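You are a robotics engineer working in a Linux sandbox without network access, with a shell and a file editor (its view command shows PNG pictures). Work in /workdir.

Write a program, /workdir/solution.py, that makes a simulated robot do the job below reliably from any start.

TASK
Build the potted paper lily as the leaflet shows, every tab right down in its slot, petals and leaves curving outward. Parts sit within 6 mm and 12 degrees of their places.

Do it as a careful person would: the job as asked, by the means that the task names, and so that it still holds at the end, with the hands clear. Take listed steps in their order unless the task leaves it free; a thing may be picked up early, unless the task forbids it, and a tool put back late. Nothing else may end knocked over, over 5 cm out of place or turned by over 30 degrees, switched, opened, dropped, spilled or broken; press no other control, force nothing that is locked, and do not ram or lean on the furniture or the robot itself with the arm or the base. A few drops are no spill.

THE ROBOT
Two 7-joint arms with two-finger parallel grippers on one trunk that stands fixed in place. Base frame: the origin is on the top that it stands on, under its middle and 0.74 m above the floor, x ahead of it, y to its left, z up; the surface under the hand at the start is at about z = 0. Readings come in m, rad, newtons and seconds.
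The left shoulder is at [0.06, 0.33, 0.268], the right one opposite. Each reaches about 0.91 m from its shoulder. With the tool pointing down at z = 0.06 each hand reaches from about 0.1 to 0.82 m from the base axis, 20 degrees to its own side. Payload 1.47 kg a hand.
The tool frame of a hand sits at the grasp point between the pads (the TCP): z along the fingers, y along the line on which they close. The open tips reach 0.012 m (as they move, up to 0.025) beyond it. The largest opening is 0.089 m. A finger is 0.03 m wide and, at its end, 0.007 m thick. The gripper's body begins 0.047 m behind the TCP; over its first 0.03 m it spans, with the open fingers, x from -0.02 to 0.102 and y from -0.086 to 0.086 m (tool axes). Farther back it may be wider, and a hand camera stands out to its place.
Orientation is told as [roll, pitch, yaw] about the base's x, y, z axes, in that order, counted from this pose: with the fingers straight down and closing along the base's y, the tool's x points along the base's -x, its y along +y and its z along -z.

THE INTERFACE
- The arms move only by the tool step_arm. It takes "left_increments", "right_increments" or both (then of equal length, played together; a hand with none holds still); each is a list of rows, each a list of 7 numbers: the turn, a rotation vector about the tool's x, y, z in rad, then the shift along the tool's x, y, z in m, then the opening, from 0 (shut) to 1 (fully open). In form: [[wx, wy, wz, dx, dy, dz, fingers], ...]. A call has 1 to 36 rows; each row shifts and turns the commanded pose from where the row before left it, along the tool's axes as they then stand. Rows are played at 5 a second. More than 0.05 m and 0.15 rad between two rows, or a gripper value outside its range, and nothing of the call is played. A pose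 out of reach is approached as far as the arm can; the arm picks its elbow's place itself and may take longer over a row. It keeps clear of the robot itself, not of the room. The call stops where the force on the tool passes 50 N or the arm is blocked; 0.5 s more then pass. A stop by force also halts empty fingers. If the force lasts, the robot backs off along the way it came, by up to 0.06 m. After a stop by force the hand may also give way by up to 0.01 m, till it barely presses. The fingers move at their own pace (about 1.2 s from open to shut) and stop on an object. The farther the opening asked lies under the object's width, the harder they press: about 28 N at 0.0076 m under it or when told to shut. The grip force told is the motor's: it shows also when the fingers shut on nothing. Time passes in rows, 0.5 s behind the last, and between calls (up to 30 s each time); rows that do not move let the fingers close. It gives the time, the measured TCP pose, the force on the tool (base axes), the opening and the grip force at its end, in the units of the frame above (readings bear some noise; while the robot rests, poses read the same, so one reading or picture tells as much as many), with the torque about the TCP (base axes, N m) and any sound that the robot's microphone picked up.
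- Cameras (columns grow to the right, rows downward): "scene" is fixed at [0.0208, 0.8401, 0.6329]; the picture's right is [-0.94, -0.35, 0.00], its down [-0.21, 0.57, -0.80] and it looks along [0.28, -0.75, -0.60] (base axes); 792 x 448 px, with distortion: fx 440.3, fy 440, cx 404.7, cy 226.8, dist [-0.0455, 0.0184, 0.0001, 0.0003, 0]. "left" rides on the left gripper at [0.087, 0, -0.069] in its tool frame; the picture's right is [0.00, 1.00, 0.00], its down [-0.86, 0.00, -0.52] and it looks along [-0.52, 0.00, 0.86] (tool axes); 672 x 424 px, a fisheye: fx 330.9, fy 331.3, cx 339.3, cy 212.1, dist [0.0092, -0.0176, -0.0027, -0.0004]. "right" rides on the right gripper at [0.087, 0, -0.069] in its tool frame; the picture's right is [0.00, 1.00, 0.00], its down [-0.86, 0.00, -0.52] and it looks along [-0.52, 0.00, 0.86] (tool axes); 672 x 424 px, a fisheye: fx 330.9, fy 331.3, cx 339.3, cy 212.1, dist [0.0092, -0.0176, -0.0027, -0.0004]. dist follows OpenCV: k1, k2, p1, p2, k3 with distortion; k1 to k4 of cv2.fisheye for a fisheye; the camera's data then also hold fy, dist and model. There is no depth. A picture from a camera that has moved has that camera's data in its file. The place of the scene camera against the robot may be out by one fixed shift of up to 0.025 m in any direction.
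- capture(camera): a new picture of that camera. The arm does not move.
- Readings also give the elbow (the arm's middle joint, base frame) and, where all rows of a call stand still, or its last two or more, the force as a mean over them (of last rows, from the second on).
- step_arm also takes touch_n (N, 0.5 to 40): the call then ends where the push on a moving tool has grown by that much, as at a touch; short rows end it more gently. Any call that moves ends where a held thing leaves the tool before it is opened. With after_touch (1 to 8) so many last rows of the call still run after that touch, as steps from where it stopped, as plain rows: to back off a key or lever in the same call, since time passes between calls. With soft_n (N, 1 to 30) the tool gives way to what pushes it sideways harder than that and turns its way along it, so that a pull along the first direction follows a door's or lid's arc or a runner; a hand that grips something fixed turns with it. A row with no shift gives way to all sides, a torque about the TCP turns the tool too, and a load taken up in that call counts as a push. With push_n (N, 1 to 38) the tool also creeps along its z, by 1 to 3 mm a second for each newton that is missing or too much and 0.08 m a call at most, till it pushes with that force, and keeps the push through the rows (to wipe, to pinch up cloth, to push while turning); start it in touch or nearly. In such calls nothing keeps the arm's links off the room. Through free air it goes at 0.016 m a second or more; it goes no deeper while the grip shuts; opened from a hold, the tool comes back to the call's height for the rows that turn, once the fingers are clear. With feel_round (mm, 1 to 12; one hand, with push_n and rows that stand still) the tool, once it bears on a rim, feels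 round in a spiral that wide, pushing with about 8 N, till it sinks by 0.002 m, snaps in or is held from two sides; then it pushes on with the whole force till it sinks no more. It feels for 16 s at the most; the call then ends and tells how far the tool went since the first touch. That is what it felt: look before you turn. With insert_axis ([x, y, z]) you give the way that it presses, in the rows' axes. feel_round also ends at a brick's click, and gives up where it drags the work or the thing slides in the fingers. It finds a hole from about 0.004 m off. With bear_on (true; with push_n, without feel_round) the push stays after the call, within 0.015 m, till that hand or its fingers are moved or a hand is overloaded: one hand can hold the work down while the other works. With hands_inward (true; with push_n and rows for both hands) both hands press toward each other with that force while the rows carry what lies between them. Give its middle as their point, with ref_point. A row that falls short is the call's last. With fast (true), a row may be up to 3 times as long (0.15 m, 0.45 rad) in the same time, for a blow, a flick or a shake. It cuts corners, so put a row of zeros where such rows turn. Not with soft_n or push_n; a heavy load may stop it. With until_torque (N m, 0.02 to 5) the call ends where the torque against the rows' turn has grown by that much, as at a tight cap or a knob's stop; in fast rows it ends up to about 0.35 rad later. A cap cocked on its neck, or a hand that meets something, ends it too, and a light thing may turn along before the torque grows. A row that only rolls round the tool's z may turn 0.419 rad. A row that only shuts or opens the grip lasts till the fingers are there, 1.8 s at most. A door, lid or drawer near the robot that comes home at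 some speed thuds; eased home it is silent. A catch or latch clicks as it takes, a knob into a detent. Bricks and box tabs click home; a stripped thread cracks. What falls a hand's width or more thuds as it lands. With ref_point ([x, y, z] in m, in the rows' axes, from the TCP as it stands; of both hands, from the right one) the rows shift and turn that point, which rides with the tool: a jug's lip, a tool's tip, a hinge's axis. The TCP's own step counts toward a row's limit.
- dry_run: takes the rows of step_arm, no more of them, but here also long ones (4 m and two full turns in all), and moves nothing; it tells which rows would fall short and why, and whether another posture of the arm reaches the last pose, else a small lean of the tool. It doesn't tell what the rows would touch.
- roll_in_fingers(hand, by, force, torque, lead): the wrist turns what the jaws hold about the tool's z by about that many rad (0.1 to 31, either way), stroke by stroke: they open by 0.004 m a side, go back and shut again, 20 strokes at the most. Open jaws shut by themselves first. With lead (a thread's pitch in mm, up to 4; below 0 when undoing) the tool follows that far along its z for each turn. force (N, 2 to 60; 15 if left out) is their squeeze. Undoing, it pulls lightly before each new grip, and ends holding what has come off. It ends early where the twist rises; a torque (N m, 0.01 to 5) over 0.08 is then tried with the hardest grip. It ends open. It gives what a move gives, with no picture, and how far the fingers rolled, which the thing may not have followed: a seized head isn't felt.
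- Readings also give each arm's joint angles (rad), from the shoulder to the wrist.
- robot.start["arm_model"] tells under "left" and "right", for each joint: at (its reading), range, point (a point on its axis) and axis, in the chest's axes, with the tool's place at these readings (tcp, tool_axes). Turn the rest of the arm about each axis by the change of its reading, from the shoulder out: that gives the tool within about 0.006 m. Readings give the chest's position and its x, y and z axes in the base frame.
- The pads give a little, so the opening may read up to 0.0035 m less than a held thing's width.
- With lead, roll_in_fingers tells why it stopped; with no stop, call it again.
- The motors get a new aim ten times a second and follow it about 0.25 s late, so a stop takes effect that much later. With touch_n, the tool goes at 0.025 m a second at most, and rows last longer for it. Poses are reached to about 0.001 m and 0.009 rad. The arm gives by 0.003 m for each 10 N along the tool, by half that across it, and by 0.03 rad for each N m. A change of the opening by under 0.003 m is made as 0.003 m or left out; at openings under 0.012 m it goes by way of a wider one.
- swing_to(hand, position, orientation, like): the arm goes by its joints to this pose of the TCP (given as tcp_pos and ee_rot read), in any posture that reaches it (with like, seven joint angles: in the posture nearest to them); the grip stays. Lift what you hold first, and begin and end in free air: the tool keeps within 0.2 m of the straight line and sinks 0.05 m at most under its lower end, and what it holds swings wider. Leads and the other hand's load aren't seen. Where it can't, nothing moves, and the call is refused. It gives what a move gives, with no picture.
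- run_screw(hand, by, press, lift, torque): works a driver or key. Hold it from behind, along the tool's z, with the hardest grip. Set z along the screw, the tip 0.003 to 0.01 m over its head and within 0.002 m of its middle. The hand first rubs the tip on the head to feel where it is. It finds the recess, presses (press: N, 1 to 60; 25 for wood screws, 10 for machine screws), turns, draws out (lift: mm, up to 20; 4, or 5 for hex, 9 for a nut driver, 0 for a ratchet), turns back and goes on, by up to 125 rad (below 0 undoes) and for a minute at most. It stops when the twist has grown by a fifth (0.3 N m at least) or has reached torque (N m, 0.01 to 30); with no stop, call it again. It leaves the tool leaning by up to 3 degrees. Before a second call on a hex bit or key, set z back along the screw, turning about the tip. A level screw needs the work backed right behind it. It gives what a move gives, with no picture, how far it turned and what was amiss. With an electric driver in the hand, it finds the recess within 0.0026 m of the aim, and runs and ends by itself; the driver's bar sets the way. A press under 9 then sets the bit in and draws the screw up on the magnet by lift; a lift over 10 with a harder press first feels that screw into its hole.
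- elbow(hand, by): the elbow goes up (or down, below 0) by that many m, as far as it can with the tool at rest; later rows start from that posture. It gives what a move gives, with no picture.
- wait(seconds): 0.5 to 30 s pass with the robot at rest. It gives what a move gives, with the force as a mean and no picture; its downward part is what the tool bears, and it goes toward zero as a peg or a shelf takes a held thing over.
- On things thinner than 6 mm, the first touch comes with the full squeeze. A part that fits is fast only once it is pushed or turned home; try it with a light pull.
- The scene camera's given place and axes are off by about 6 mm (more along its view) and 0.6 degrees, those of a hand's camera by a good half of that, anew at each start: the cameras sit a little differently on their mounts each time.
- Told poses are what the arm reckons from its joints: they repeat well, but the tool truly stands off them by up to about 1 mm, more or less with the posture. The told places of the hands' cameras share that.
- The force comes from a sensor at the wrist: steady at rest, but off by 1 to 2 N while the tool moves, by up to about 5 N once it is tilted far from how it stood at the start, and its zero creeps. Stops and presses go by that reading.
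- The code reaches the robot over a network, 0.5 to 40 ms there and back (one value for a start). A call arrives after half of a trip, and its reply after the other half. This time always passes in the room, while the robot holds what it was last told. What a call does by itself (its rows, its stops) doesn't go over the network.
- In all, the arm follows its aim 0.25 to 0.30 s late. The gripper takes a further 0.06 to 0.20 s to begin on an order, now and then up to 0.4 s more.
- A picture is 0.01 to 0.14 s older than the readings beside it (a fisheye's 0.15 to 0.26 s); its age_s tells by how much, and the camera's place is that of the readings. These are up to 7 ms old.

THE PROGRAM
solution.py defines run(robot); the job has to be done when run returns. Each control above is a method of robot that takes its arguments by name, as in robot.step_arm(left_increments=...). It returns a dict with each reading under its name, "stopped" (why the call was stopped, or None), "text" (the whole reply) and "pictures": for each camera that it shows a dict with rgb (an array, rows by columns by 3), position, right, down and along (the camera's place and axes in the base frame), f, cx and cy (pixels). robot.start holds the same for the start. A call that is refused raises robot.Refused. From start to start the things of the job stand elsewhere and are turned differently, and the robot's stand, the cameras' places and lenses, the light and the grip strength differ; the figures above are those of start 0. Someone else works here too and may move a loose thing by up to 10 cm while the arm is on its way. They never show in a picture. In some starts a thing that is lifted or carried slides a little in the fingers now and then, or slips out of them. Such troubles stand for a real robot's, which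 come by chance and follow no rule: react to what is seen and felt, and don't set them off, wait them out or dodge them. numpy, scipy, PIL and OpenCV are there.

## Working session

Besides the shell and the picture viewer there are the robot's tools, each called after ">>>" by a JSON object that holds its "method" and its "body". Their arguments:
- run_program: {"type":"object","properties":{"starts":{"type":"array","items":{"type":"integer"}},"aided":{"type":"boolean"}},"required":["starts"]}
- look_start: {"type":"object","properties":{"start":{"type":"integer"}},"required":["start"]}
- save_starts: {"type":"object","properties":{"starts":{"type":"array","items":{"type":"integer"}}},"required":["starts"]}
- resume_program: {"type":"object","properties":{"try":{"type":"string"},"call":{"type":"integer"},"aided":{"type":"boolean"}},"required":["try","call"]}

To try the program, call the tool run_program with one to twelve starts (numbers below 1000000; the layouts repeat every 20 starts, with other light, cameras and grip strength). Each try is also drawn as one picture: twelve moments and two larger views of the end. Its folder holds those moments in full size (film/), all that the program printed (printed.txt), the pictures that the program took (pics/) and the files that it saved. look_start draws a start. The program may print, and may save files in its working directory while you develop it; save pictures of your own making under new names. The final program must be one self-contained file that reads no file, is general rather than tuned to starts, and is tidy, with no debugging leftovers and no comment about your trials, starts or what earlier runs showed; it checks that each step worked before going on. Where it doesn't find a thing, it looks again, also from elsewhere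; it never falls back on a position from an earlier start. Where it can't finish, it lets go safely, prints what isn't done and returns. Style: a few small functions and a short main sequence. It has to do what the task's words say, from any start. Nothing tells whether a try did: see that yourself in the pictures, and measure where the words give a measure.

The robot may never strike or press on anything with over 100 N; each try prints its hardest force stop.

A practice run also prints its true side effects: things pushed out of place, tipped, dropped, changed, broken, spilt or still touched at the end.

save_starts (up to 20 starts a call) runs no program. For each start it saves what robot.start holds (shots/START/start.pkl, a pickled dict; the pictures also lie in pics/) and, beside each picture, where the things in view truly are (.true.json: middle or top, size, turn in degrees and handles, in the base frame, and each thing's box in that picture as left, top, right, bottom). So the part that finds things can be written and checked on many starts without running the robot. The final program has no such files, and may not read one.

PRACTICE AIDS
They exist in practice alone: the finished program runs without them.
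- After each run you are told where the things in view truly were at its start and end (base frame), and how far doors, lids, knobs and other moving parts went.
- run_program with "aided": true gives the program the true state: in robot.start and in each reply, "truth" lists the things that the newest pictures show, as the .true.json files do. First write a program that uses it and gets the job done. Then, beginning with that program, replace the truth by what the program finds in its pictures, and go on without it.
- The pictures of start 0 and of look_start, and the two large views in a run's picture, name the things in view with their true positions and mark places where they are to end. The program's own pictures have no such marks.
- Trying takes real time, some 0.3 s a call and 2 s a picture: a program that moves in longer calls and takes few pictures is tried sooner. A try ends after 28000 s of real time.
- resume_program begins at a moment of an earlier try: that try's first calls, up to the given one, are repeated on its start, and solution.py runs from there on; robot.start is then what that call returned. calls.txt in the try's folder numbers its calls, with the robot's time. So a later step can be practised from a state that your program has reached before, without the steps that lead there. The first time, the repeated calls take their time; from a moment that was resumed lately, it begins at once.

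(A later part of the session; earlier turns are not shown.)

View /workdir/runs/018_start89/film.png

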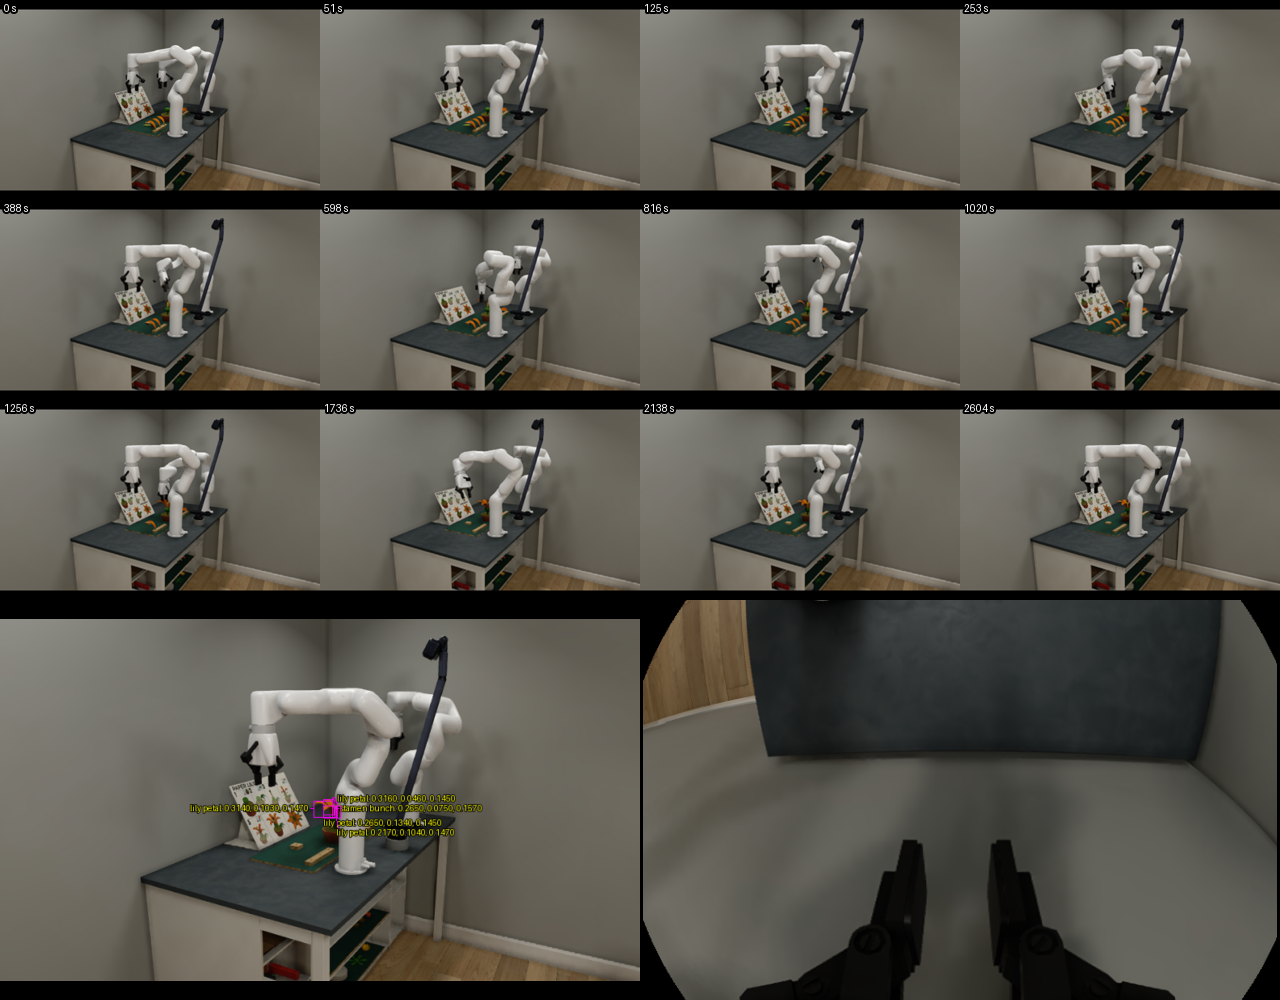

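```bash
cd /workdir && sed -n 55,120p runs/018_start47/log.txt | sed 's/q \[[^]]*\]//; s/step_ r//' | cut -c1-110
```

```text
   refit 2 take_aim leaf spray [0.96] truth [-0.5 -0.1 -0.3 -0.3] moved [-0.1  0.4 -0.2] [ 0.3 -0.4 -0.5] 
   hole [-0.3 -0.5]
65 111.2  [ 314.5 -116.6  124.5]  F [0.6, 0.2, -0.4] w 0.0725 27.7   
66 112.7  [ 314.4 -116.4  116.2]  F [0.64, 0.03, -0.26] w 0.0725 27.4   
67 114.0  [ 314.6 -116.2  115.2]  F [0.69, 0.04, -0.24] w 0.0725 27.2   
68 115.4  [ 314.6 -116.3  114. ]  F [0.75, -0.07, -0.14] w 0.0725 27.1   
69 116.7  [ 314.4 -116.2  113.1]  F [0.51, 0.08, -0.02] w 0.0725 27.8   
70 118.0  [ 314.5 -116.2  113.1]  F [0.51, 0.08, -0.03] w 0.0725 27.8   
71 119.4  [ 314.5 -116.2  111.8]  F [0.43, 0.11, -0.13] w 0.0725 27.9   
72 120.7  [ 314.3 -116.1  110.8]  F [0.3, 0.18, 0.0] w 0.0725 27.3   
73 122.0  [ 314.6 -116.6  110.3]  F [0.55, -1.13, 1.27] w 0.0725 27.6   
   lowered False [ 0.   0.  10.8]
74 123.2  [ 314.5 -115.8  116.3]  F [0.4, -0.4, -0.3] w 0.0725 27.7   
75 124.5  [ 315.4 -116.4  116.2]  F [0.58, -0.1, -0.32] w 0.0725 27.2   
76 125.8  [ 315.1 -116.4  115.2]  F [0.61, -0.15, -0.36] w 0.0725 27.5   
77 127.2  [ 315.4 -116.4  114.1]  F [0.61, 0.01, -0.2] w 0.0725 27.3   
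78 128.5  [ 315.3 -116.5  112.9]  F [0.6, -0.06, -0.15] w 0.0725 27.1   
79 129.8  [ 315.3 -116.5  112.9]  F [0.6, -0.08, -0.19] w 0.0725 27.5   
80 131.2  [ 315.4 -116.4  112.1]  F [0.57, -0.07, 0.06] w 0.0725 27.4   
81 132.5  [ 315.2 -116.5  111.1]  F [0.72, -0.15, -0.15] w 0.0725 27.4   
82 133.8  [ 315.3 -116.8  110.1]  F [0.6, -0.65, 0.74] w 0.0725 27.3   
   lowered False [ 0.1 -0.2 10.6]
83 135.0  [ 315.4 -116.3  116.7]  F [0.5, 0.2, 0.0] w 0.0725 27.3   
84 136.3  [ 315.2 -116.6  116.3]  F [0.54, 0.27, -0.18] w 0.0725 27.5   
85 137.6  [ 315.1 -116.4  115.1]  F [0.53, 0.08, -0.08] w 0.0725 27.3   
86 139.0  [ 314.3 -115.9  114.1]  F [0.6, -0.02, -0.09] w 0.0725 27.6   
87 140.3  [ 314.4 -115.9  113.1]  F [0.61, -0.03, -0.15] w 0.0725 27.5   
88 141.6  [ 314.4 -115.9  113.1]  F [0.53, -0.09, -0.16] w 0.0725 27.0   
89 142.9  [ 314.1 -115.8  112. ]  F [0.58, -0.18, -0.14] w 0.0725 26.8   
90 144.3  [ 314.2 -115.9  111.2]  F [0.84, -0.02, 0.75] w 0.0725 27.7   
91 145.6  [ 314.4 -116.1  110.4]  F [0.57, -0.59, 1.04] w 0.0725 27.3   
   lowered False [-0.5  0.  10.9]
92 146.7  [ 314.9 -116.2  116.3]  F [0.7, 0.1, 0.0] w 0.0725 27.5   
93 148.1  [ 314.9 -116.2  116.2]  F [0.88, 0.03, -0.12] w 0.0725 27.4   
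94 149.4  [ 314.1 -115.4  115.5]  F [0.83, -0.15, -0.29] w 0.0725 27.6   
95 150.7  [ 314.  -115.6  114. ]  F [1.06, -0.22, -0.17] w 0.0725 27.2   
96 152.1  [ 314.1 -115.6  113. ]  F [0.95, -0.19, -0.37] w 0.0725 27.2   
97 153.4  [ 314.2 -115.5  113. ]  F [0.88, -0.27, -0.43] w 0.0725 27.5   
98 154.7  [ 314.1 -115.5  112.1]  F [0.76, -0.13, -0.19] w 0.0725 27.8   
99 156.1  [ 314.1 -115.6  111. ]  F [0.71, -0.17, -0.21] w 0.0725 27.4   
100 157.4  [ 314.3 -115.6  110.1]  F [0.92, -0.1, 0.17] w 0.0725 27.4   
101 158.7  [ 314.3 -115.8  108.7]  F [0.61, -0.89, 1.09] w 0.0725 27.2   
102 160.1  [ 314.3 -115.7  106.9]  F [0.8, -0.71, 0.97] w 0.0725 27.6   
103 161.4  [ 314.  -116.3  105.8]  F [0.87, -0.07, 0.3] w 0.0725 27.0   
104 162.7  [ 314.1 -116.2  103.8]  F [1.09, -0.51, 0.66] w 0.0725 27.6   
105 164.0  [ 314.  -116.2  102. ]  F [1.1, -0.42, 0.56] w 0.0725 27.2   
106 165.4  [ 314.  -116.1  101.1]  F [1.04, -0.29, 0.56] w 0.0725 27.1   
107 166.7  [ 314.2 -116.2  100.2]  F [0.95, -0.29, 0.61] w 0.0725 27.4   
108 168.0  [ 314.2 -116.2   99.3]  F [0.88, -0.23, 0.7] w 0.0725 27.0   
109 169.4  [ 314.3 -116.1   98.4]  F [0.85, -0.28, 0.69] w 0.0725 28.2   
110 170.7  [ 314.3 -116.1   96.8]  F [0.74, -0.54, 0.7] w 0.0725 27.6   
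111 172.0  [ 314.5 -116.2   96. ]  F [0.92, -0.24, 0.5] w 0.0725 27.4   
112 173.4  [ 314.4 -115.9   95.2]  F [0.79, -0.37, 0.49] w 0.0725 27.3   
113 174.7  [ 314.3 -116.    94.5]  F [0.9, -0.38, 0.46] w 0.0725 26.7   
114 176.0  [ 314.3 -116.    93.3]  F [0.99, -0.49, 0.43] w 0.0725 27.5   
115 177.3  [ 314.2 -116.    92.6]  F [1.02, -0.23, 0.52] w 0.0725 27.5   
   lowered False [-0.1  0.1 -6.9]
116 179.7  [ 314.2 -116.2  116.1]  F [0.7, 0.1, -0.6] w 0.0725 27.4   
117 180.4  [ 314.2 -116.1  124.7]  F [0.4, -0.1, -0.5] w 0.0725 27.1   
118 181.4  [ 315.  -134.4  128.5]  F [0.9, 0.1, -0.5] w 0.0725 28.1   
120 capture right
   refit 3 take_aim leaf spray [0.78] [0.49] [0.55] truth [-0.3 -0.7 -1.7 -1.6] moved [-3.7 -0.3 18.6] [-0.3 1
121 184.5  [ 315.5 -131.8  125.7]  F [0.9, 0.2, -0.4] w 0.0725 27.9   
123 capture right
   refit 4 take_aim leaf spray [0.9] truth [-0.8  0.1  0.1  0.6] moved [-1.8  0.3  2.1] [ 0.3  1.4 -0.1] 
   hole None
```

View /workdir/runs/018_start47/tiles.png

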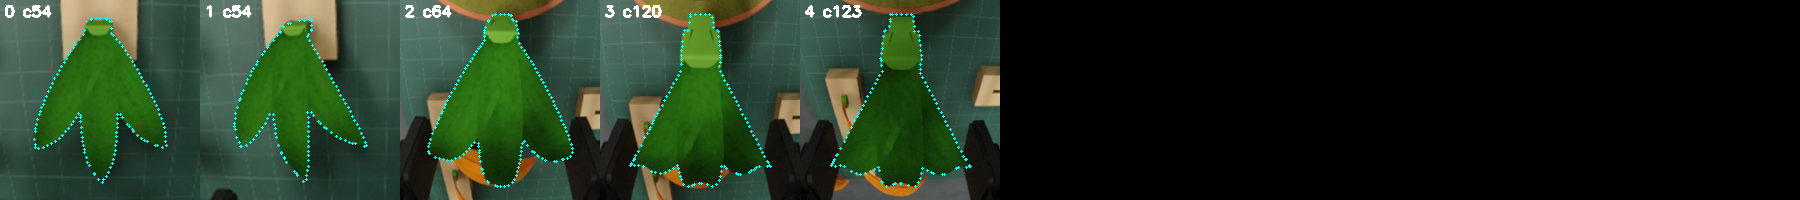

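```bash
cd /workdir && wc -l src/*
```

```text
   84 src/00_head.py
  168 src/10_shapes.py
  252 src/20_vision.py
  109 src/30_arm.py
  311 src/40_motion.py
  215 src/50_survey.py
  318 src/60_task.py
 1457 total
```

```bash
cd /workdir && cat src/00_head.py src/10_shapes.py src/20_vision.py
```

```text
"""Builds the potted paper lily of the leaflet: leaf spray, stamen bunch, then twice three petals.

Parts are found by fitting their outlines in the hand cameras' pictures. Poses are 4 x 4 matrices
in the base frame. A part's own frame has its origin at the shoulder above its tab, z up the stem
and x toward the side to which it curves.
"""
import contextlib
import functools
import itertools
from dataclasses import dataclass

import cv2
import numpy as np
from scipy.interpolate import CubicSpline
from scipy.optimize import least_squares, linear_sum_assignment
from scipy.spatial import cKDTree
from scipy.spatial.distance import cdist
from scipy.spatial.transform import Rotation

MM = 0.001
HANDS = ("left", "right")
OTHER = {"left": "right", "right": "left"}
inv = np.linalg.inv
rng = np.random.default_rng(0)


class Setback(Exception):
    """A step did not work, and may be tried anew."""


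class Refusal(Setback):
    """The robot did not make a move, or not as it was asked to."""


# ---------------------------------------------------------------- poses

def pose(place=(0, 0, 0), axes=np.eye(3)):
    result = np.eye(4)
    result[:3, :3], result[:3, 3] = axes, place
    return result


def shift(x=0.0, y=0.0, z=0.0):
    return pose((x, y, z))


def turn(axis, degrees):
    return pose(axes=Rotation.from_euler(axis, degrees, degrees=True).as_matrix())


def twist(six):
    """The pose, or poses, given by a shift and a rotation vector."""
    six = np.asarray(six, float)
    result = np.tile(np.eye(4), six.shape[:-1] + (1, 1))
    result[..., :3, :3], result[..., :3, 3] = Rotation.from_rotvec(six[..., 3:]).as_matrix(), six[..., :3]
    return result


def untwist(frame):
    return np.r_[frame[:3, 3], Rotation.from_matrix(frame[:3, :3]).as_rotvec()]


def apply(frame, points):
    return np.asarray(points) @ frame[:3, :3].T + frame[:3, 3]


def unit(vector):
    return np.asarray(vector) / np.linalg.norm(vector, axis=-1, keepdims=True)


def gap(a, b):
    """The distance and the angle in degrees between two poses."""
    six = untwist(inv(a) @ b)
    return np.linalg.norm(six[:3]), np.degrees(np.linalg.norm(six[3:]))


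def heading(frame):
    return np.degrees(np.arctan2(frame[1, 0], frame[0, 0]))


DOWN = turn("y", 180)
CAMERA = shift(0.087, 0, -0.069) @ turn("y", -31.1) @ turn("z", 90)


# ---------------------------------------------------------------- the kit

ORANGE, GREEN, PALE, WOOD, MAT = range(5)


def loft(rings, colour):
    """A closed mesh (vertices, faces, the vertices' colours) over rings of points."""
    rings = np.array(rings, float)
    size = rings.shape[1]
    ends = rings[[0, -1]].mean(1, keepdims=True).repeat(size, 1)
    vertices = np.concatenate([ends[:1], rings, ends[1:]]).reshape(-1, 3)
    a = np.arange(len(vertices) - size)
    b = a - a % size + (a + 1) % size
    return vertices, np.vstack([np.c_[a, b, b + size], np.c_[a, b + size, a + size]]), np.full(len(vertices), colour)


def block(thickness, width, bottom, top):
    corners = np.array([(1, 1), (-1, 1), (-1, -1), (1, -1)]) * (thickness / 2, width / 2)
    return loft([np.c_[corners, np.full(4, z)] * MM for z in np.linspace(bottom, top, 4)], GREEN)


def rod(heights, radii, colour, frame=np.eye(4), sides=12):
    around = np.arange(sides) * 2 * np.pi / sides
    return loft([apply(frame, np.c_[r * np.cos(around), r * np.sin(around), np.full(sides, z)] * MM)
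                 for z, r in zip(heights, radii)], colour)


def blade(length, slopes, widths, cup, colour, frame):
    """A paper blade that arches toward +x; its slopes and half widths are given at even steps."""
    along = np.linspace(0, 1, 28)
    slope, half = (CubicSpline(np.linspace(0, 1, len(v)), v)(along)[:, None] for v in (np.radians(slopes), widths))
    steps = (slope[1:] + slope[:-1]) / 2
    x, z = (np.vstack([[0], np.cumsum(f(steps), 0)]) * length / len(steps) for f in (np.sin, np.cos))
    across = np.array([-1, -0.5, 0, 0.5, 1, 1, 0.5, 0, -0.5, -1])
    rise = cup * half * across ** 2 + np.repeat([0.2, -0.2], 5)
    rings = np.stack([x - rise * np.cos(slope), half * across, z + rise * np.sin(slope)], -1)
    return loft(apply(frame, rings * MM), colour)


class Shape:
    """A mesh, and points spread evenly over it."""

    def __init__(self, meshes):
        offsets = np.cumsum([0] + [len(mesh[0]) for mesh in meshes])
        self.vertices = np.vstack([mesh[0] for mesh in meshes])
        self.faces = np.vstack([mesh[1] + offset for mesh, offset in zip(meshes, offsets)])
        self.colours = np.concatenate([mesh[2] for mesh in meshes])
        a, b, c = self.vertices[self.faces].swapaxes(0, 1)
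        normals = np.cross(b - a, c - a)
        areas = np.cumsum(np.linalg.norm(normals, axis=1))
        picked = np.searchsorted(areas, (np.arange(160) + 0.5) / 160 * areas[-1])
        self.dots, self.normals = ((a + b + c) / 3)[picked], unit(normals[picked])
        self.dot_colours = self.colours[self.faces[picked, 0]]
        self.middle = self.dots.mean(0)
        cloud = np.vstack([self.vertices, (a + b + c) / 3])
        self.cloud = cloud[np.unique(np.round(cloud / (2.5 * MM)), axis=0, return_index=True)[1]]
        self.tree = cKDTree(self.cloud)


@dataclass(eq=False)
class Grip:
    """A way to hold a part: the tool's pose in the part's frame, and the jaws' openings before and in the hold."""
    frame: np.ndarray
    wide: float
    held: float
    asked: float
    cost: float


def grip(point, axes, depth, wide, held, asked, cost):
    """A grip at a point of the part, with the finger tips reaching so deep beyond it."""
    return Grip(shift(*np.multiply(point, MM)) @ axes @ shift(z=depth * MM - finger_tip(held * MM)),
                wide * MM, held * MM, asked * MM, cost)


def stem_grips(height):
    """Grips on the faces of a flat stem, from its end or from either side; the camera is best on the tab's side."""
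    ways = itertools.product(range(-105, 106, 15), (90, -90), (0, -12, 12), (4, 1), (18, 13))
    return [grip((0, 0, height - 0.04 * abs(slant)), turn("z", tip) @ turn("x", slant) @ turn("z", roll), depth,
                 wide, 5, 0, abs(tip) / 30 + (4 - depth) / 4 + (18 - wide) / 20 + 0.5 * (slant * roll > 0))
            for slant, roll, tip, depth, wide in ways]


def blade_grips(x, z, slope):
    """Grips on the faces of a blade, over either edge."""
    ways = itertools.product((-120, -105, -90, -75, -60, 60, 75, 90, 105, 120), (90, -90), (0, -12, 12), (8, 2))
    return [grip((x, 0, z), turn("y", slope) @ turn("z", tip) @ turn("x", slant) @ turn("z", roll), depth, 26, 5, 0,
                 2 + abs(tip) / 30 + (8 - depth) / 8 + abs(abs(slant) - 90) / 60)
            for slant, roll, tip, depth in ways]


@dataclass(eq=False)
class Kind:
    """A kind of part. Final grips allow setting it in its seat; the others serve only to move it.

    Held at hover, a pose in the frame of its seat, it lets the hand's camera see the hole.
    """
    name: str
    shape: Shape
    colour: int
    turns: list
    hover: np.ndarray
    final: list
    others: list

    def passing(self):
        """The grips that leave room for the other hand's final grip."""
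        taker = np.vstack([carried(self.final[0].frame @ shift(z=z), hand_spheres(self.final[0].wide)) for z in (-0.03, 0)])
        return [grip for grip in self.others if len(self.turns) == 1
                and sphere_gap(carried(grip.frame, hand_spheres(grip.wide)), taker) > 0.012]


def finger_tip(width):
    """How far the finger tips reach beyond the TCP at this opening."""
    return np.sqrt(0.055 ** 2 - (width / 2 - 0.009) ** 2) - 0.030


def leaf(length, slopes, side):
    return blade(length, slopes, (4.7, 7.2, 8.45, 8.3, 7, 3.95, 0.6), 0.29, GREEN,
                 shift(0.6 * MM, 0, 15 * MM) @ turn("z", side))


def filament(angle):
    frame = turn("z", angle) @ shift(3.3 * MM, 0, 38.4 * MM) @ turn("y", 14.7)
    return [rod((0, 28.2), (1.2, 1), PALE, frame, 5), rod((28.2, 40.8), (2.35, 2.35), ORANGE, frame, 6)]


def stamen_grips(height, leans, held):
    """Grips across the stamen from all round; rolled by 180 degrees, the camera is on the anthers' side."""
    ways = itertools.product(leans, (180, 0), range(0, 360, 15), (5, 2), (11, 5))
    return [grip((0, 0, height), turn("z", side) @ turn("y", 90 + lean) @ turn("z", roll), depth, held + spare, held,
                 held - 13, abs(lean - leans[0]) / 40 + (180 - roll) / 120 + (5 - depth) / 3 + (11 - spare) / 12)
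            for lean, roll, side, depth, spare in ways]


TAB, COLLAR = 14 * MM, 8 * MM
PETAL = Kind("petal", Shape([block(3.6, 9.8, -13.8, 0), block(5, 12, 0, 7.8),
                             blade(109.2, (3.8, 31.1, 56.7, 85.8, 153.2),
                                   (6.4, 8.3, 11.6, 14.5, 17.1, 17.3, 15.1, 9.1, 0.5), 0.24, ORANGE,
                                   shift(0.8 * MM, 0, 7.8 * MM))]), ORANGE, [0],
             shift(0.035, 0, 0.025) @ turn("y", 6),
             [grip((38, 0, 61), turn("y", 180 + lean), 12, 47, 35, 30, abs(lean) / 20) for lean in (0, 10)],
             stem_grips(2) + blade_grips(5, 29, 26) + blade_grips(24, 53, 55) + blade_grips(46, 63, 78))
SPRAY = Kind("leaf spray", Shape([block(3.6, 9.8, -14, 0), block(5, 13.3, 0, 16),
                                  leaf(94, (38.9, 58.6, 81.6, 109.1, 117.2), 0),
                                  *(leaf(81.4, (36, 55.9, 81.5, 111.7, 122.4), side) for side in (30.2, -30.2))]),
             GREEN, [0], shift(0.015, 0, 0.035) @ turn("y", 6),
             [grip((54, 0, 25), DOWN, 9, 85, 70, 63, 0)], stem_grips(3))
STAMEN = Kind("stamen bunch", Shape([rod((-14.5, -13.8, -12, 0, 0, 7, 19, 34, 47.5, 49.5, 78),
                                         (0.6, 2.1, 2.95, 2.95, 6, 6.75, 6.85, 6.4, 6.4, 2, 1.5), PALE),
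                                     *(mesh for angle in range(0, 360, 60) for mesh in filament(angle))]),
              PALE, range(0, 360, 15), shift(z=0.032), stamen_grips(28, (15, 0, 30), 13),
              stamen_grips(4, (0, -20, 20), 13) + stamen_grips(70, (0, -20, 20), 30))


@dataclass(eq=False)
class Seat:
    """A part's place, in the frame of the pot: z up from the table, x toward the slot in the soil."""
    name: str
    kind: Kind
    frame: np.ndarray


HEAD_HEIGHT = 0.121
SEATS = [Seat("leaf spray", SPRAY, shift(0.0375, 0, 0.065)), Seat("stamen bunch", STAMEN, shift(z=HEAD_HEIGHT)),
         *(Seat(f"petal at {angle} degrees", PETAL, turn("z", angle) @ shift(0.0185, 0, HEAD_HEIGHT))
           for angle in (0, 120, 240, 60, 180, 300))]
# ---------------------------------------------------------------- pictures

def ramp(value, zero, one):
    return np.clip((value - zero) / (one - zero), 0, 1)


def colour_maps(image):
    """How surely each pixel shows a petal, green paper, the stamen, wood or the board's mat."""
    total = image.sum(2) + 4
    r, g, b = image.transpose(2, 0, 1) / total
    tests = [(ramp(r - b, 0.2, 0.4), ramp(r - g, 0.08, 0.18)),
             (ramp(g - b, 0.25, 0.4), ramp(g - r, 0.08, 0.16)),
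             (ramp(g - b, 0.1, 0.17), ramp(g - r, -0.04, 0), ramp(r - b, 0.04, 0.12), ramp(g - r, 0.17, 0.11)),
             (ramp(r - g, 0, 0.025), ramp(r - b, 0.05, 0.1), ramp(r - b, 0.45, 0.35), ramp(g, 0.4, 0.38)),
             (ramp(g - r, 0.05, 0.11), ramp(g - b, 0.33, 0.25), ramp(g - b, 0.02, 0.05))]
    return np.array([np.min(test, 0) * ramp(total, 15, 35) for test in tests])


def sample(image, pixels):
    pixels = pixels.astype(np.float32)
    return cv2.remap(image, pixels[..., 0], pixels[..., 1], cv2.INTER_LINEAR, borderMode=cv2.BORDER_REPLICATE)


class View:
    """A fisheye picture with its camera, its colour maps and the pixels hidden by things already known."""

    def __init__(self, picture, mount):
        axes = Rotation.from_matrix(np.array([picture["right"], picture["down"], picture["along"]]).T)
        self.told = pose(picture["position"], axes.as_matrix())
        self.frame = self.told @ mount
        self.focal = np.array([picture["f"], picture["fy"]])
        self.centre = np.array([picture["cx"], picture["cy"]])
        self.lens = np.r_[picture["dist"][::-1], 1]
        self.image = cv2.GaussianBlur(picture["rgb"].astype(np.float32), (0, 0), 0.6)
        self.size = np.array(self.image.shape[1::-1])
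        self.maps = colour_maps(self.image)
        self.hidden = np.zeros(self.image.shape[:2], bool)

    @property
    def eye(self):
        return self.frame[:3, 3]

    def project(self, points):
        local = (points - self.eye) @ self.frame[:3, :3]
        aside = np.hypot(local[..., 0], local[..., 1]) + 1e-12
        angle = np.arctan2(aside, local[..., 2])
        bent = np.minimum(angle, 1.3)
        return local[..., :2] * (angle * np.polyval(self.lens, bent ** 2) / aside)[..., None] * self.focal + self.centre

    def rays(self, pixels):
        flat = (pixels - self.centre) / self.focal
        angle = radius = np.linalg.norm(flat, axis=-1, keepdims=True) + 1e-12
        for _ in range(5):
            angle = radius / np.polyval(self.lens, np.minimum(angle, 1.3) ** 2)
        return np.concatenate([flat * np.sin(angle) / radius, np.cos(angle)], -1) @ self.frame[:3, :3].T

    def at_height(self, pixels, z):
        rays = self.rays(pixels)
        return self.eye + rays * ((z - self.eye[2]) / np.minimum(rays[..., 2:], -0.01))

    def within(self, pixels, border=3):
        return ((pixels > border) & (pixels < self.size - 1 - border)).all(-1)

    def shows(self, point):
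        pixel = self.project(point)
        return self.within(pixel, 15) and not self.hidden[int(pixel[1]), int(pixel[0])]

    def silhouette(self, shape, frame, scale=1):
        pixels = self.project(apply(frame, shape.vertices))
        mask = np.zeros(self.size[::-1] * scale, np.uint8)
        corners = pixels[shape.faces]
        a, b = corners[:, 1] - corners[:, 0], corners[:, 2] - corners[:, 0]
        facing = shape.faces[a[:, 0] * b[:, 1] - a[:, 1] * b[:, 0] > 1e-9]
        triangles = np.round(((pixels[facing] + 0.5) * scale - 0.5) * 16).astype(np.int32)
        for triangle, colour in zip(triangles, shape.colours[facing[:, 0]].tolist()):
            cv2.fillConvexPoly(mask, triangle, 1 + colour, 8, 4)
        return mask, pixels, facing

    def outline(self, shape, frame, buried=-1.0):
        """Points on a shape's outline (in its own frame), their pixels, outward normals and colours."""
        mask, pixels, facing = self.silhouette(shape, frame, 3)
        edges = np.vstack([facing[:, [0, 1]], facing[:, [1, 2]], facing[:, [2, 0]]])
        edges = edges[~np.isin(edges @ (len(pixels), 1), edges @ (1, len(pixels)))]
        lengths = np.linalg.norm(pixels[edges[:, 1]] - pixels[edges[:, 0]], axis=1)
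        marks = np.arange(1, lengths.sum(), max(2.5, lengths.sum() / 700))
        which = np.searchsorted(np.cumsum(lengths), marks)
        share = ((np.cumsum(lengths)[which] - marks) / lengths[which])[:, None]
        a, b = edges[which].T
        points = shape.vertices[a] * share + shape.vertices[b] * (1 - share)
        spots, normals = self.project(apply(frame, points)), unit(pixels[b] - pixels[a])[:, ::-1] * (1, -1)
        free = self.within(spots, 5) & (points[:, 2] > buried)
        for out in (0.8, 2):
            column, row = np.clip(np.round((spots + normals * out) * 3 + 1), 0, self.size * 3 - 1).astype(int).T
            free &= (mask[row, column] == 0) | (mask[row, column] > 1) & (shape.colours[a] == ORANGE)
        return points[free], spots[free], normals[free], shape.colours[a[free]]

    def edges(self, spots, normals, colours, reach):
        """How far out along each normal that colour ends, and whether such an edge was found."""
        steps = np.arange(-reach - 3, reach + 3.1, 0.5)
        track = spots[:, None] + normals[:, None] * steps[:, None]
        inside = np.choose(colours[:, None], [sample(layer, track) for layer in self.maps[:3]])
        shades = sample(self.image, track)
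        contrast = np.linalg.norm(shades[:, 8:-4] - shades[:, 4:-8], axis=2)
        light = shades.sum(2) + 1
        beyond = inside[:, 12:] * ramp(np.maximum(light[:, 10:-2], light[:, 12:]) / light[:, 2:-10], 0.55, 0.85)
        drop = np.maximum(inside[:, 1:-11], inside[:, 4:-8]) - beyond
        peaks = (contrast[:, 1:-1] >= np.maximum(contrast[:, :-2], contrast[:, 2:])) & (drop[:, 1:-1] > 0.4)
        merit = peaks * contrast[:, 1:-1] * np.exp(-(steps[7:-7] / reach) ** 2)
        rows, best = np.arange(len(spots)), merit.argmax(1)
        before, at, after = (contrast[rows, best + k] for k in range(3))
        return steps[7 + best] + 0.25 * (before - after) / np.minimum(before - 2 * at + after, -1e-6), merit.any(1)

    def hide(self, mask):
        self.hidden |= mask > 0

    def hide_spheres(self, spheres):
        mask = np.zeros(self.hidden.shape, np.uint8)
        radii = self.focal[0] * spheres[:, 3] / np.linalg.norm(spheres[:, :3] - self.eye, axis=1)
        for pixel, radius in zip(self.project(spheres[:, :3]), radii):
            cv2.circle(mask, np.round(pixel).astype(int), int(1.15 * radius + 2), 1, -1)
        self.hide(mask & (self.maps[:3].max(0) < 0.3))

    def hide_shape(self, shape, frame):
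        self.hide(cv2.dilate(self.silhouette(shape, frame)[0], np.ones((5, 5), np.uint8)))


def refine(shape, frame, views, buried=-1.0):
    """The pose near this one in which a shape's outline fits the pictures, and the share that fits in each.

    Up to the height that is buried, the shape is left out.
    """
    pivot, moved = shift(*shape.middle), np.zeros(6)
    stiffness = np.diag(np.repeat([200.0, 10.0], 3) ** 2)
    for reach in (11, 8, 7, 6, 4, 3, 2, 2):
        rows, shares = [np.zeros((0, 8))], np.zeros(len(views))
        for index, view in enumerate(views):
            points, spots, normals, colours = view.outline(shape, frame, buried)
            if len(points) < 15:
                continue
            miss, found = view.edges(spots, normals, colours, reach + 0.5)
            shown = found | (sample(view.hidden.astype(np.float32), spots[None])[0] == 0) & (points[:, 2] > 0)
            shares[index] = (found & (np.abs(miss) < 1.3)).sum() / max(shown.sum(), 0.55 * len(points), 20)
            nudged = [view.project(apply(frame @ pivot @ nudge @ inv(pivot), points)) for nudge in twist(np.eye(6) * 1e-5)]
            slopes = ((np.array(nudged) - spots) * normals).sum(2).T / 1e-5
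            rows.append(np.c_[slopes, miss, np.where(points[:, 2] < 8 * MM, 3, 1)][found])
        rows, step = np.vstack(rows), np.zeros(6)
        slopes, misses, weights = rows[:, :6], rows[:, 6], rows[:, 7]
        for _ in range(4):
            weighted = slopes.T * weights / (1 + ((misses - slopes @ step) / (0.3 * reach)) ** 2)
            step = np.linalg.solve(weighted @ slopes + stiffness, weighted @ misses - stiffness @ moved)
        frame, moved = frame @ pivot @ twist(step) @ inv(pivot), moved + step
    return frame, shares


def cover(shape, frames, views, layers):
    """For each pose, how much more of the shape falls on its own colours than beside them."""
    total = np.zeros(len(frames))
    dots = (shape.dots - shape.middle) @ frames[:, :3, :3].swapaxes(1, 2) + frames[:, None, :3, 3]
    for view, layer in zip(views, layers):
        toward = np.einsum("nab,na->nb", frames[:, :3, :3], unit(view.eye - frames[:, :3, 3]))
        column, row = np.clip(view.project(dots) + 0.5, 0, view.size - 1).astype(int).transpose(2, 0, 1)
        total += (np.maximum(toward @ shape.normals.T, 0.05) * layer[shape.dot_colours, row, column]).sum(1)
    return total


def evidence(view, spread):
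    """Maps that are positive on each colour, negative beside it and zero where nothing is seen."""
    layers = [cv2.GaussianBlur(cv2.dilate(layer * ~view.hidden, np.ones((spread, spread))), (0, 0), spread / 2)
              for layer in view.maps[:3]]
    return (np.array(layers) - 0.45) * np.pad(~view.hidden[1:-1, 1:-1], 1)


def recognise(shape, views, place, like=None, buried=-1.0):
    """Seeks the pose of a shape near a place, in any attitude or in one like the given; gives what refine gives."""
    spins = Rotation.random(2500, random_state=rng).as_rotvec() if like is None else rng.normal(0, 0.25, (2500, 3))
    frames = shift(*place) @ twist(np.c_[rng.normal(0, 4 * MM, (2500, 3)), spins])
    frames = frames[:, None] if like is None else frames[:, None] @ pose(axes=like[:3, :3])
    for keep, size, spread in zip((60, 50, 40, 30, 20, 12, 8), (1, 0.8, 0.6, 0.45, 0.3, 0.2, 0.12), (7, 5, 5, 3, 3, 3, 1)):
        scores = cover(shape, frames.reshape(-1, 4, 4), views, [evidence(view, spread) for view in views])
        scores = scores.reshape(frames.shape[:2])
        best = np.argsort(-scores.max(1))[:keep]
        leaders = frames[best, scores.argmax(1)[best]]
        noise = rng.normal(0, size, (900 // keep, 6)) * np.repeat([6 * MM, 0.2], 3)
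        frames = leaders[:, None] @ twist(np.vstack([np.zeros(6), noise]))
    distinct = [a for count, a in enumerate(leaders) if all(gap(a, b)[1] > 25 for b in leaders[:count])]
    fits = [refine(shape, frame @ shift(*-shape.middle), views, buried) for frame in distinct[:4]]
    return max(fits, key=lambda fit: fit[1].sum())


def clusters(views, colour, points):
    """Places, the likeliest first, at which all the views that see them show this colour."""
    votes = []
    for view in views:
        pixels = view.project(points)
        column, row = np.clip(pixels + 0.5, 0, view.size - 1).astype(int).T
        layer = cv2.dilate(view.maps[colour] * ~view.hidden, np.ones((5, 5)))
        votes.append(np.where(view.within(pixels) & ~view.hidden[row, column], np.sign(layer[row, column] - 0.6), 0))
    ayes, noes = (np.array(votes) > 0).sum(0), (np.array(votes) < 0).sum(0)
    points = points[ayes >= 2 + 2 * noes]
    while len(points) > 5:
        tree = cKDTree(points)
        densest = points[tree.query_ball_point(points, 0.025, return_length=True).argmax()]
        near = np.linalg.norm(points - densest, axis=1) < 0.045
        if near.sum() < 6:
            break
        yield points[near].mean(0)
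        points = points[~near]


def plan_view(view, frame, half, pitch):
    """The picture as it lies on the xy plane of a frame: its green channel, and how surely that is green paper."""
    x, y = np.meshgrid(*(np.arange(-round(h / pitch), round(h / pitch) + 1) * pitch for h in half))
    pixels = view.project(apply(frame, np.stack([x, y, 0 * x], -1)))
    return sample(view.image[..., 1], pixels), sample(view.maps[GREEN], pixels) * view.within(pixels)


def pattern(holes, half, pitch):
    """How these holes look from above: light, with the holes dark."""
    x, y = np.meshgrid(*(np.arange(-round(h / pitch), round(h / pitch) + 1) * pitch for h in half))
    points, light = np.stack([x, y, 0 * x], -1), np.ones(x.shape)
    for frame, is_round in holes:
        local = np.abs(apply(inv(frame), points)[..., :2])
        outside = np.linalg.norm(local, axis=-1) - 3.1 * MM if is_round else (local - (2.1 * MM, 5.1 * MM)).max(-1)
        light = np.minimum(light, ramp(outside, -0.7 * MM, 0.7 * MM))
    return light.astype(np.float32)


def spot_hole(view, frame, is_round, reach):
    """Where the hole expected at this pose truly is, or None if it is not seen there."""
    pitch, half = 0.1 * MM, np.array([4.6, 4.6] if is_round else [3.6, 6.6]) * MM
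    if not view.within(view.project(frame[:3, 3]), 12):
        return None
    shades = plan_view(view, frame, half + reach, pitch)[0]
    match = cv2.matchTemplate(shades, pattern([(np.eye(4), is_round)], half, pitch), cv2.TM_CCOEFF_NORMED)
    _, score, _, best = cv2.minMaxLoc(match)
    offset = (np.array(best) - (np.array(match.shape[::-1]) - 1) / 2) * pitch
    return apply(frame, np.r_[offset, 0]) if score > 0.8 and np.abs(offset).max() < reach - pitch else None


def spot_head(view, centre, half):
    """The pose of the pot as its head shows it, but for sixths of a turn; None if the head is not seen."""
    pitch, found = 0.8 * MM, []
    shades, green = plan_view(view, shift(*centre, HEAD_HEIGHT), half, pitch)
    green = cv2.blur(green, (41, 41))[25:-25, 25:-25]
    for angle in range(0, 60, 5):
        holes = [(turn("z", angle) @ seat.frame, seat.kind is STAMEN) for seat in SEATS[1:]]
        match = cv2.matchTemplate(shades, pattern(holes, (0.02, 0.02), pitch), cv2.TM_CCOEFF_NORMED) * (green > 0.6)
        _, score, _, best = cv2.minMaxLoc(match)
        offset = (np.array(best) - (np.array(match.shape[::-1]) - 1) / 2) * pitch
        found.append((score, shift(*(centre + offset)) @ turn("z", angle)))
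    score, frame = max(found, key=lambda pair: pair[0])
    return frame if score > 0.55 else None
```

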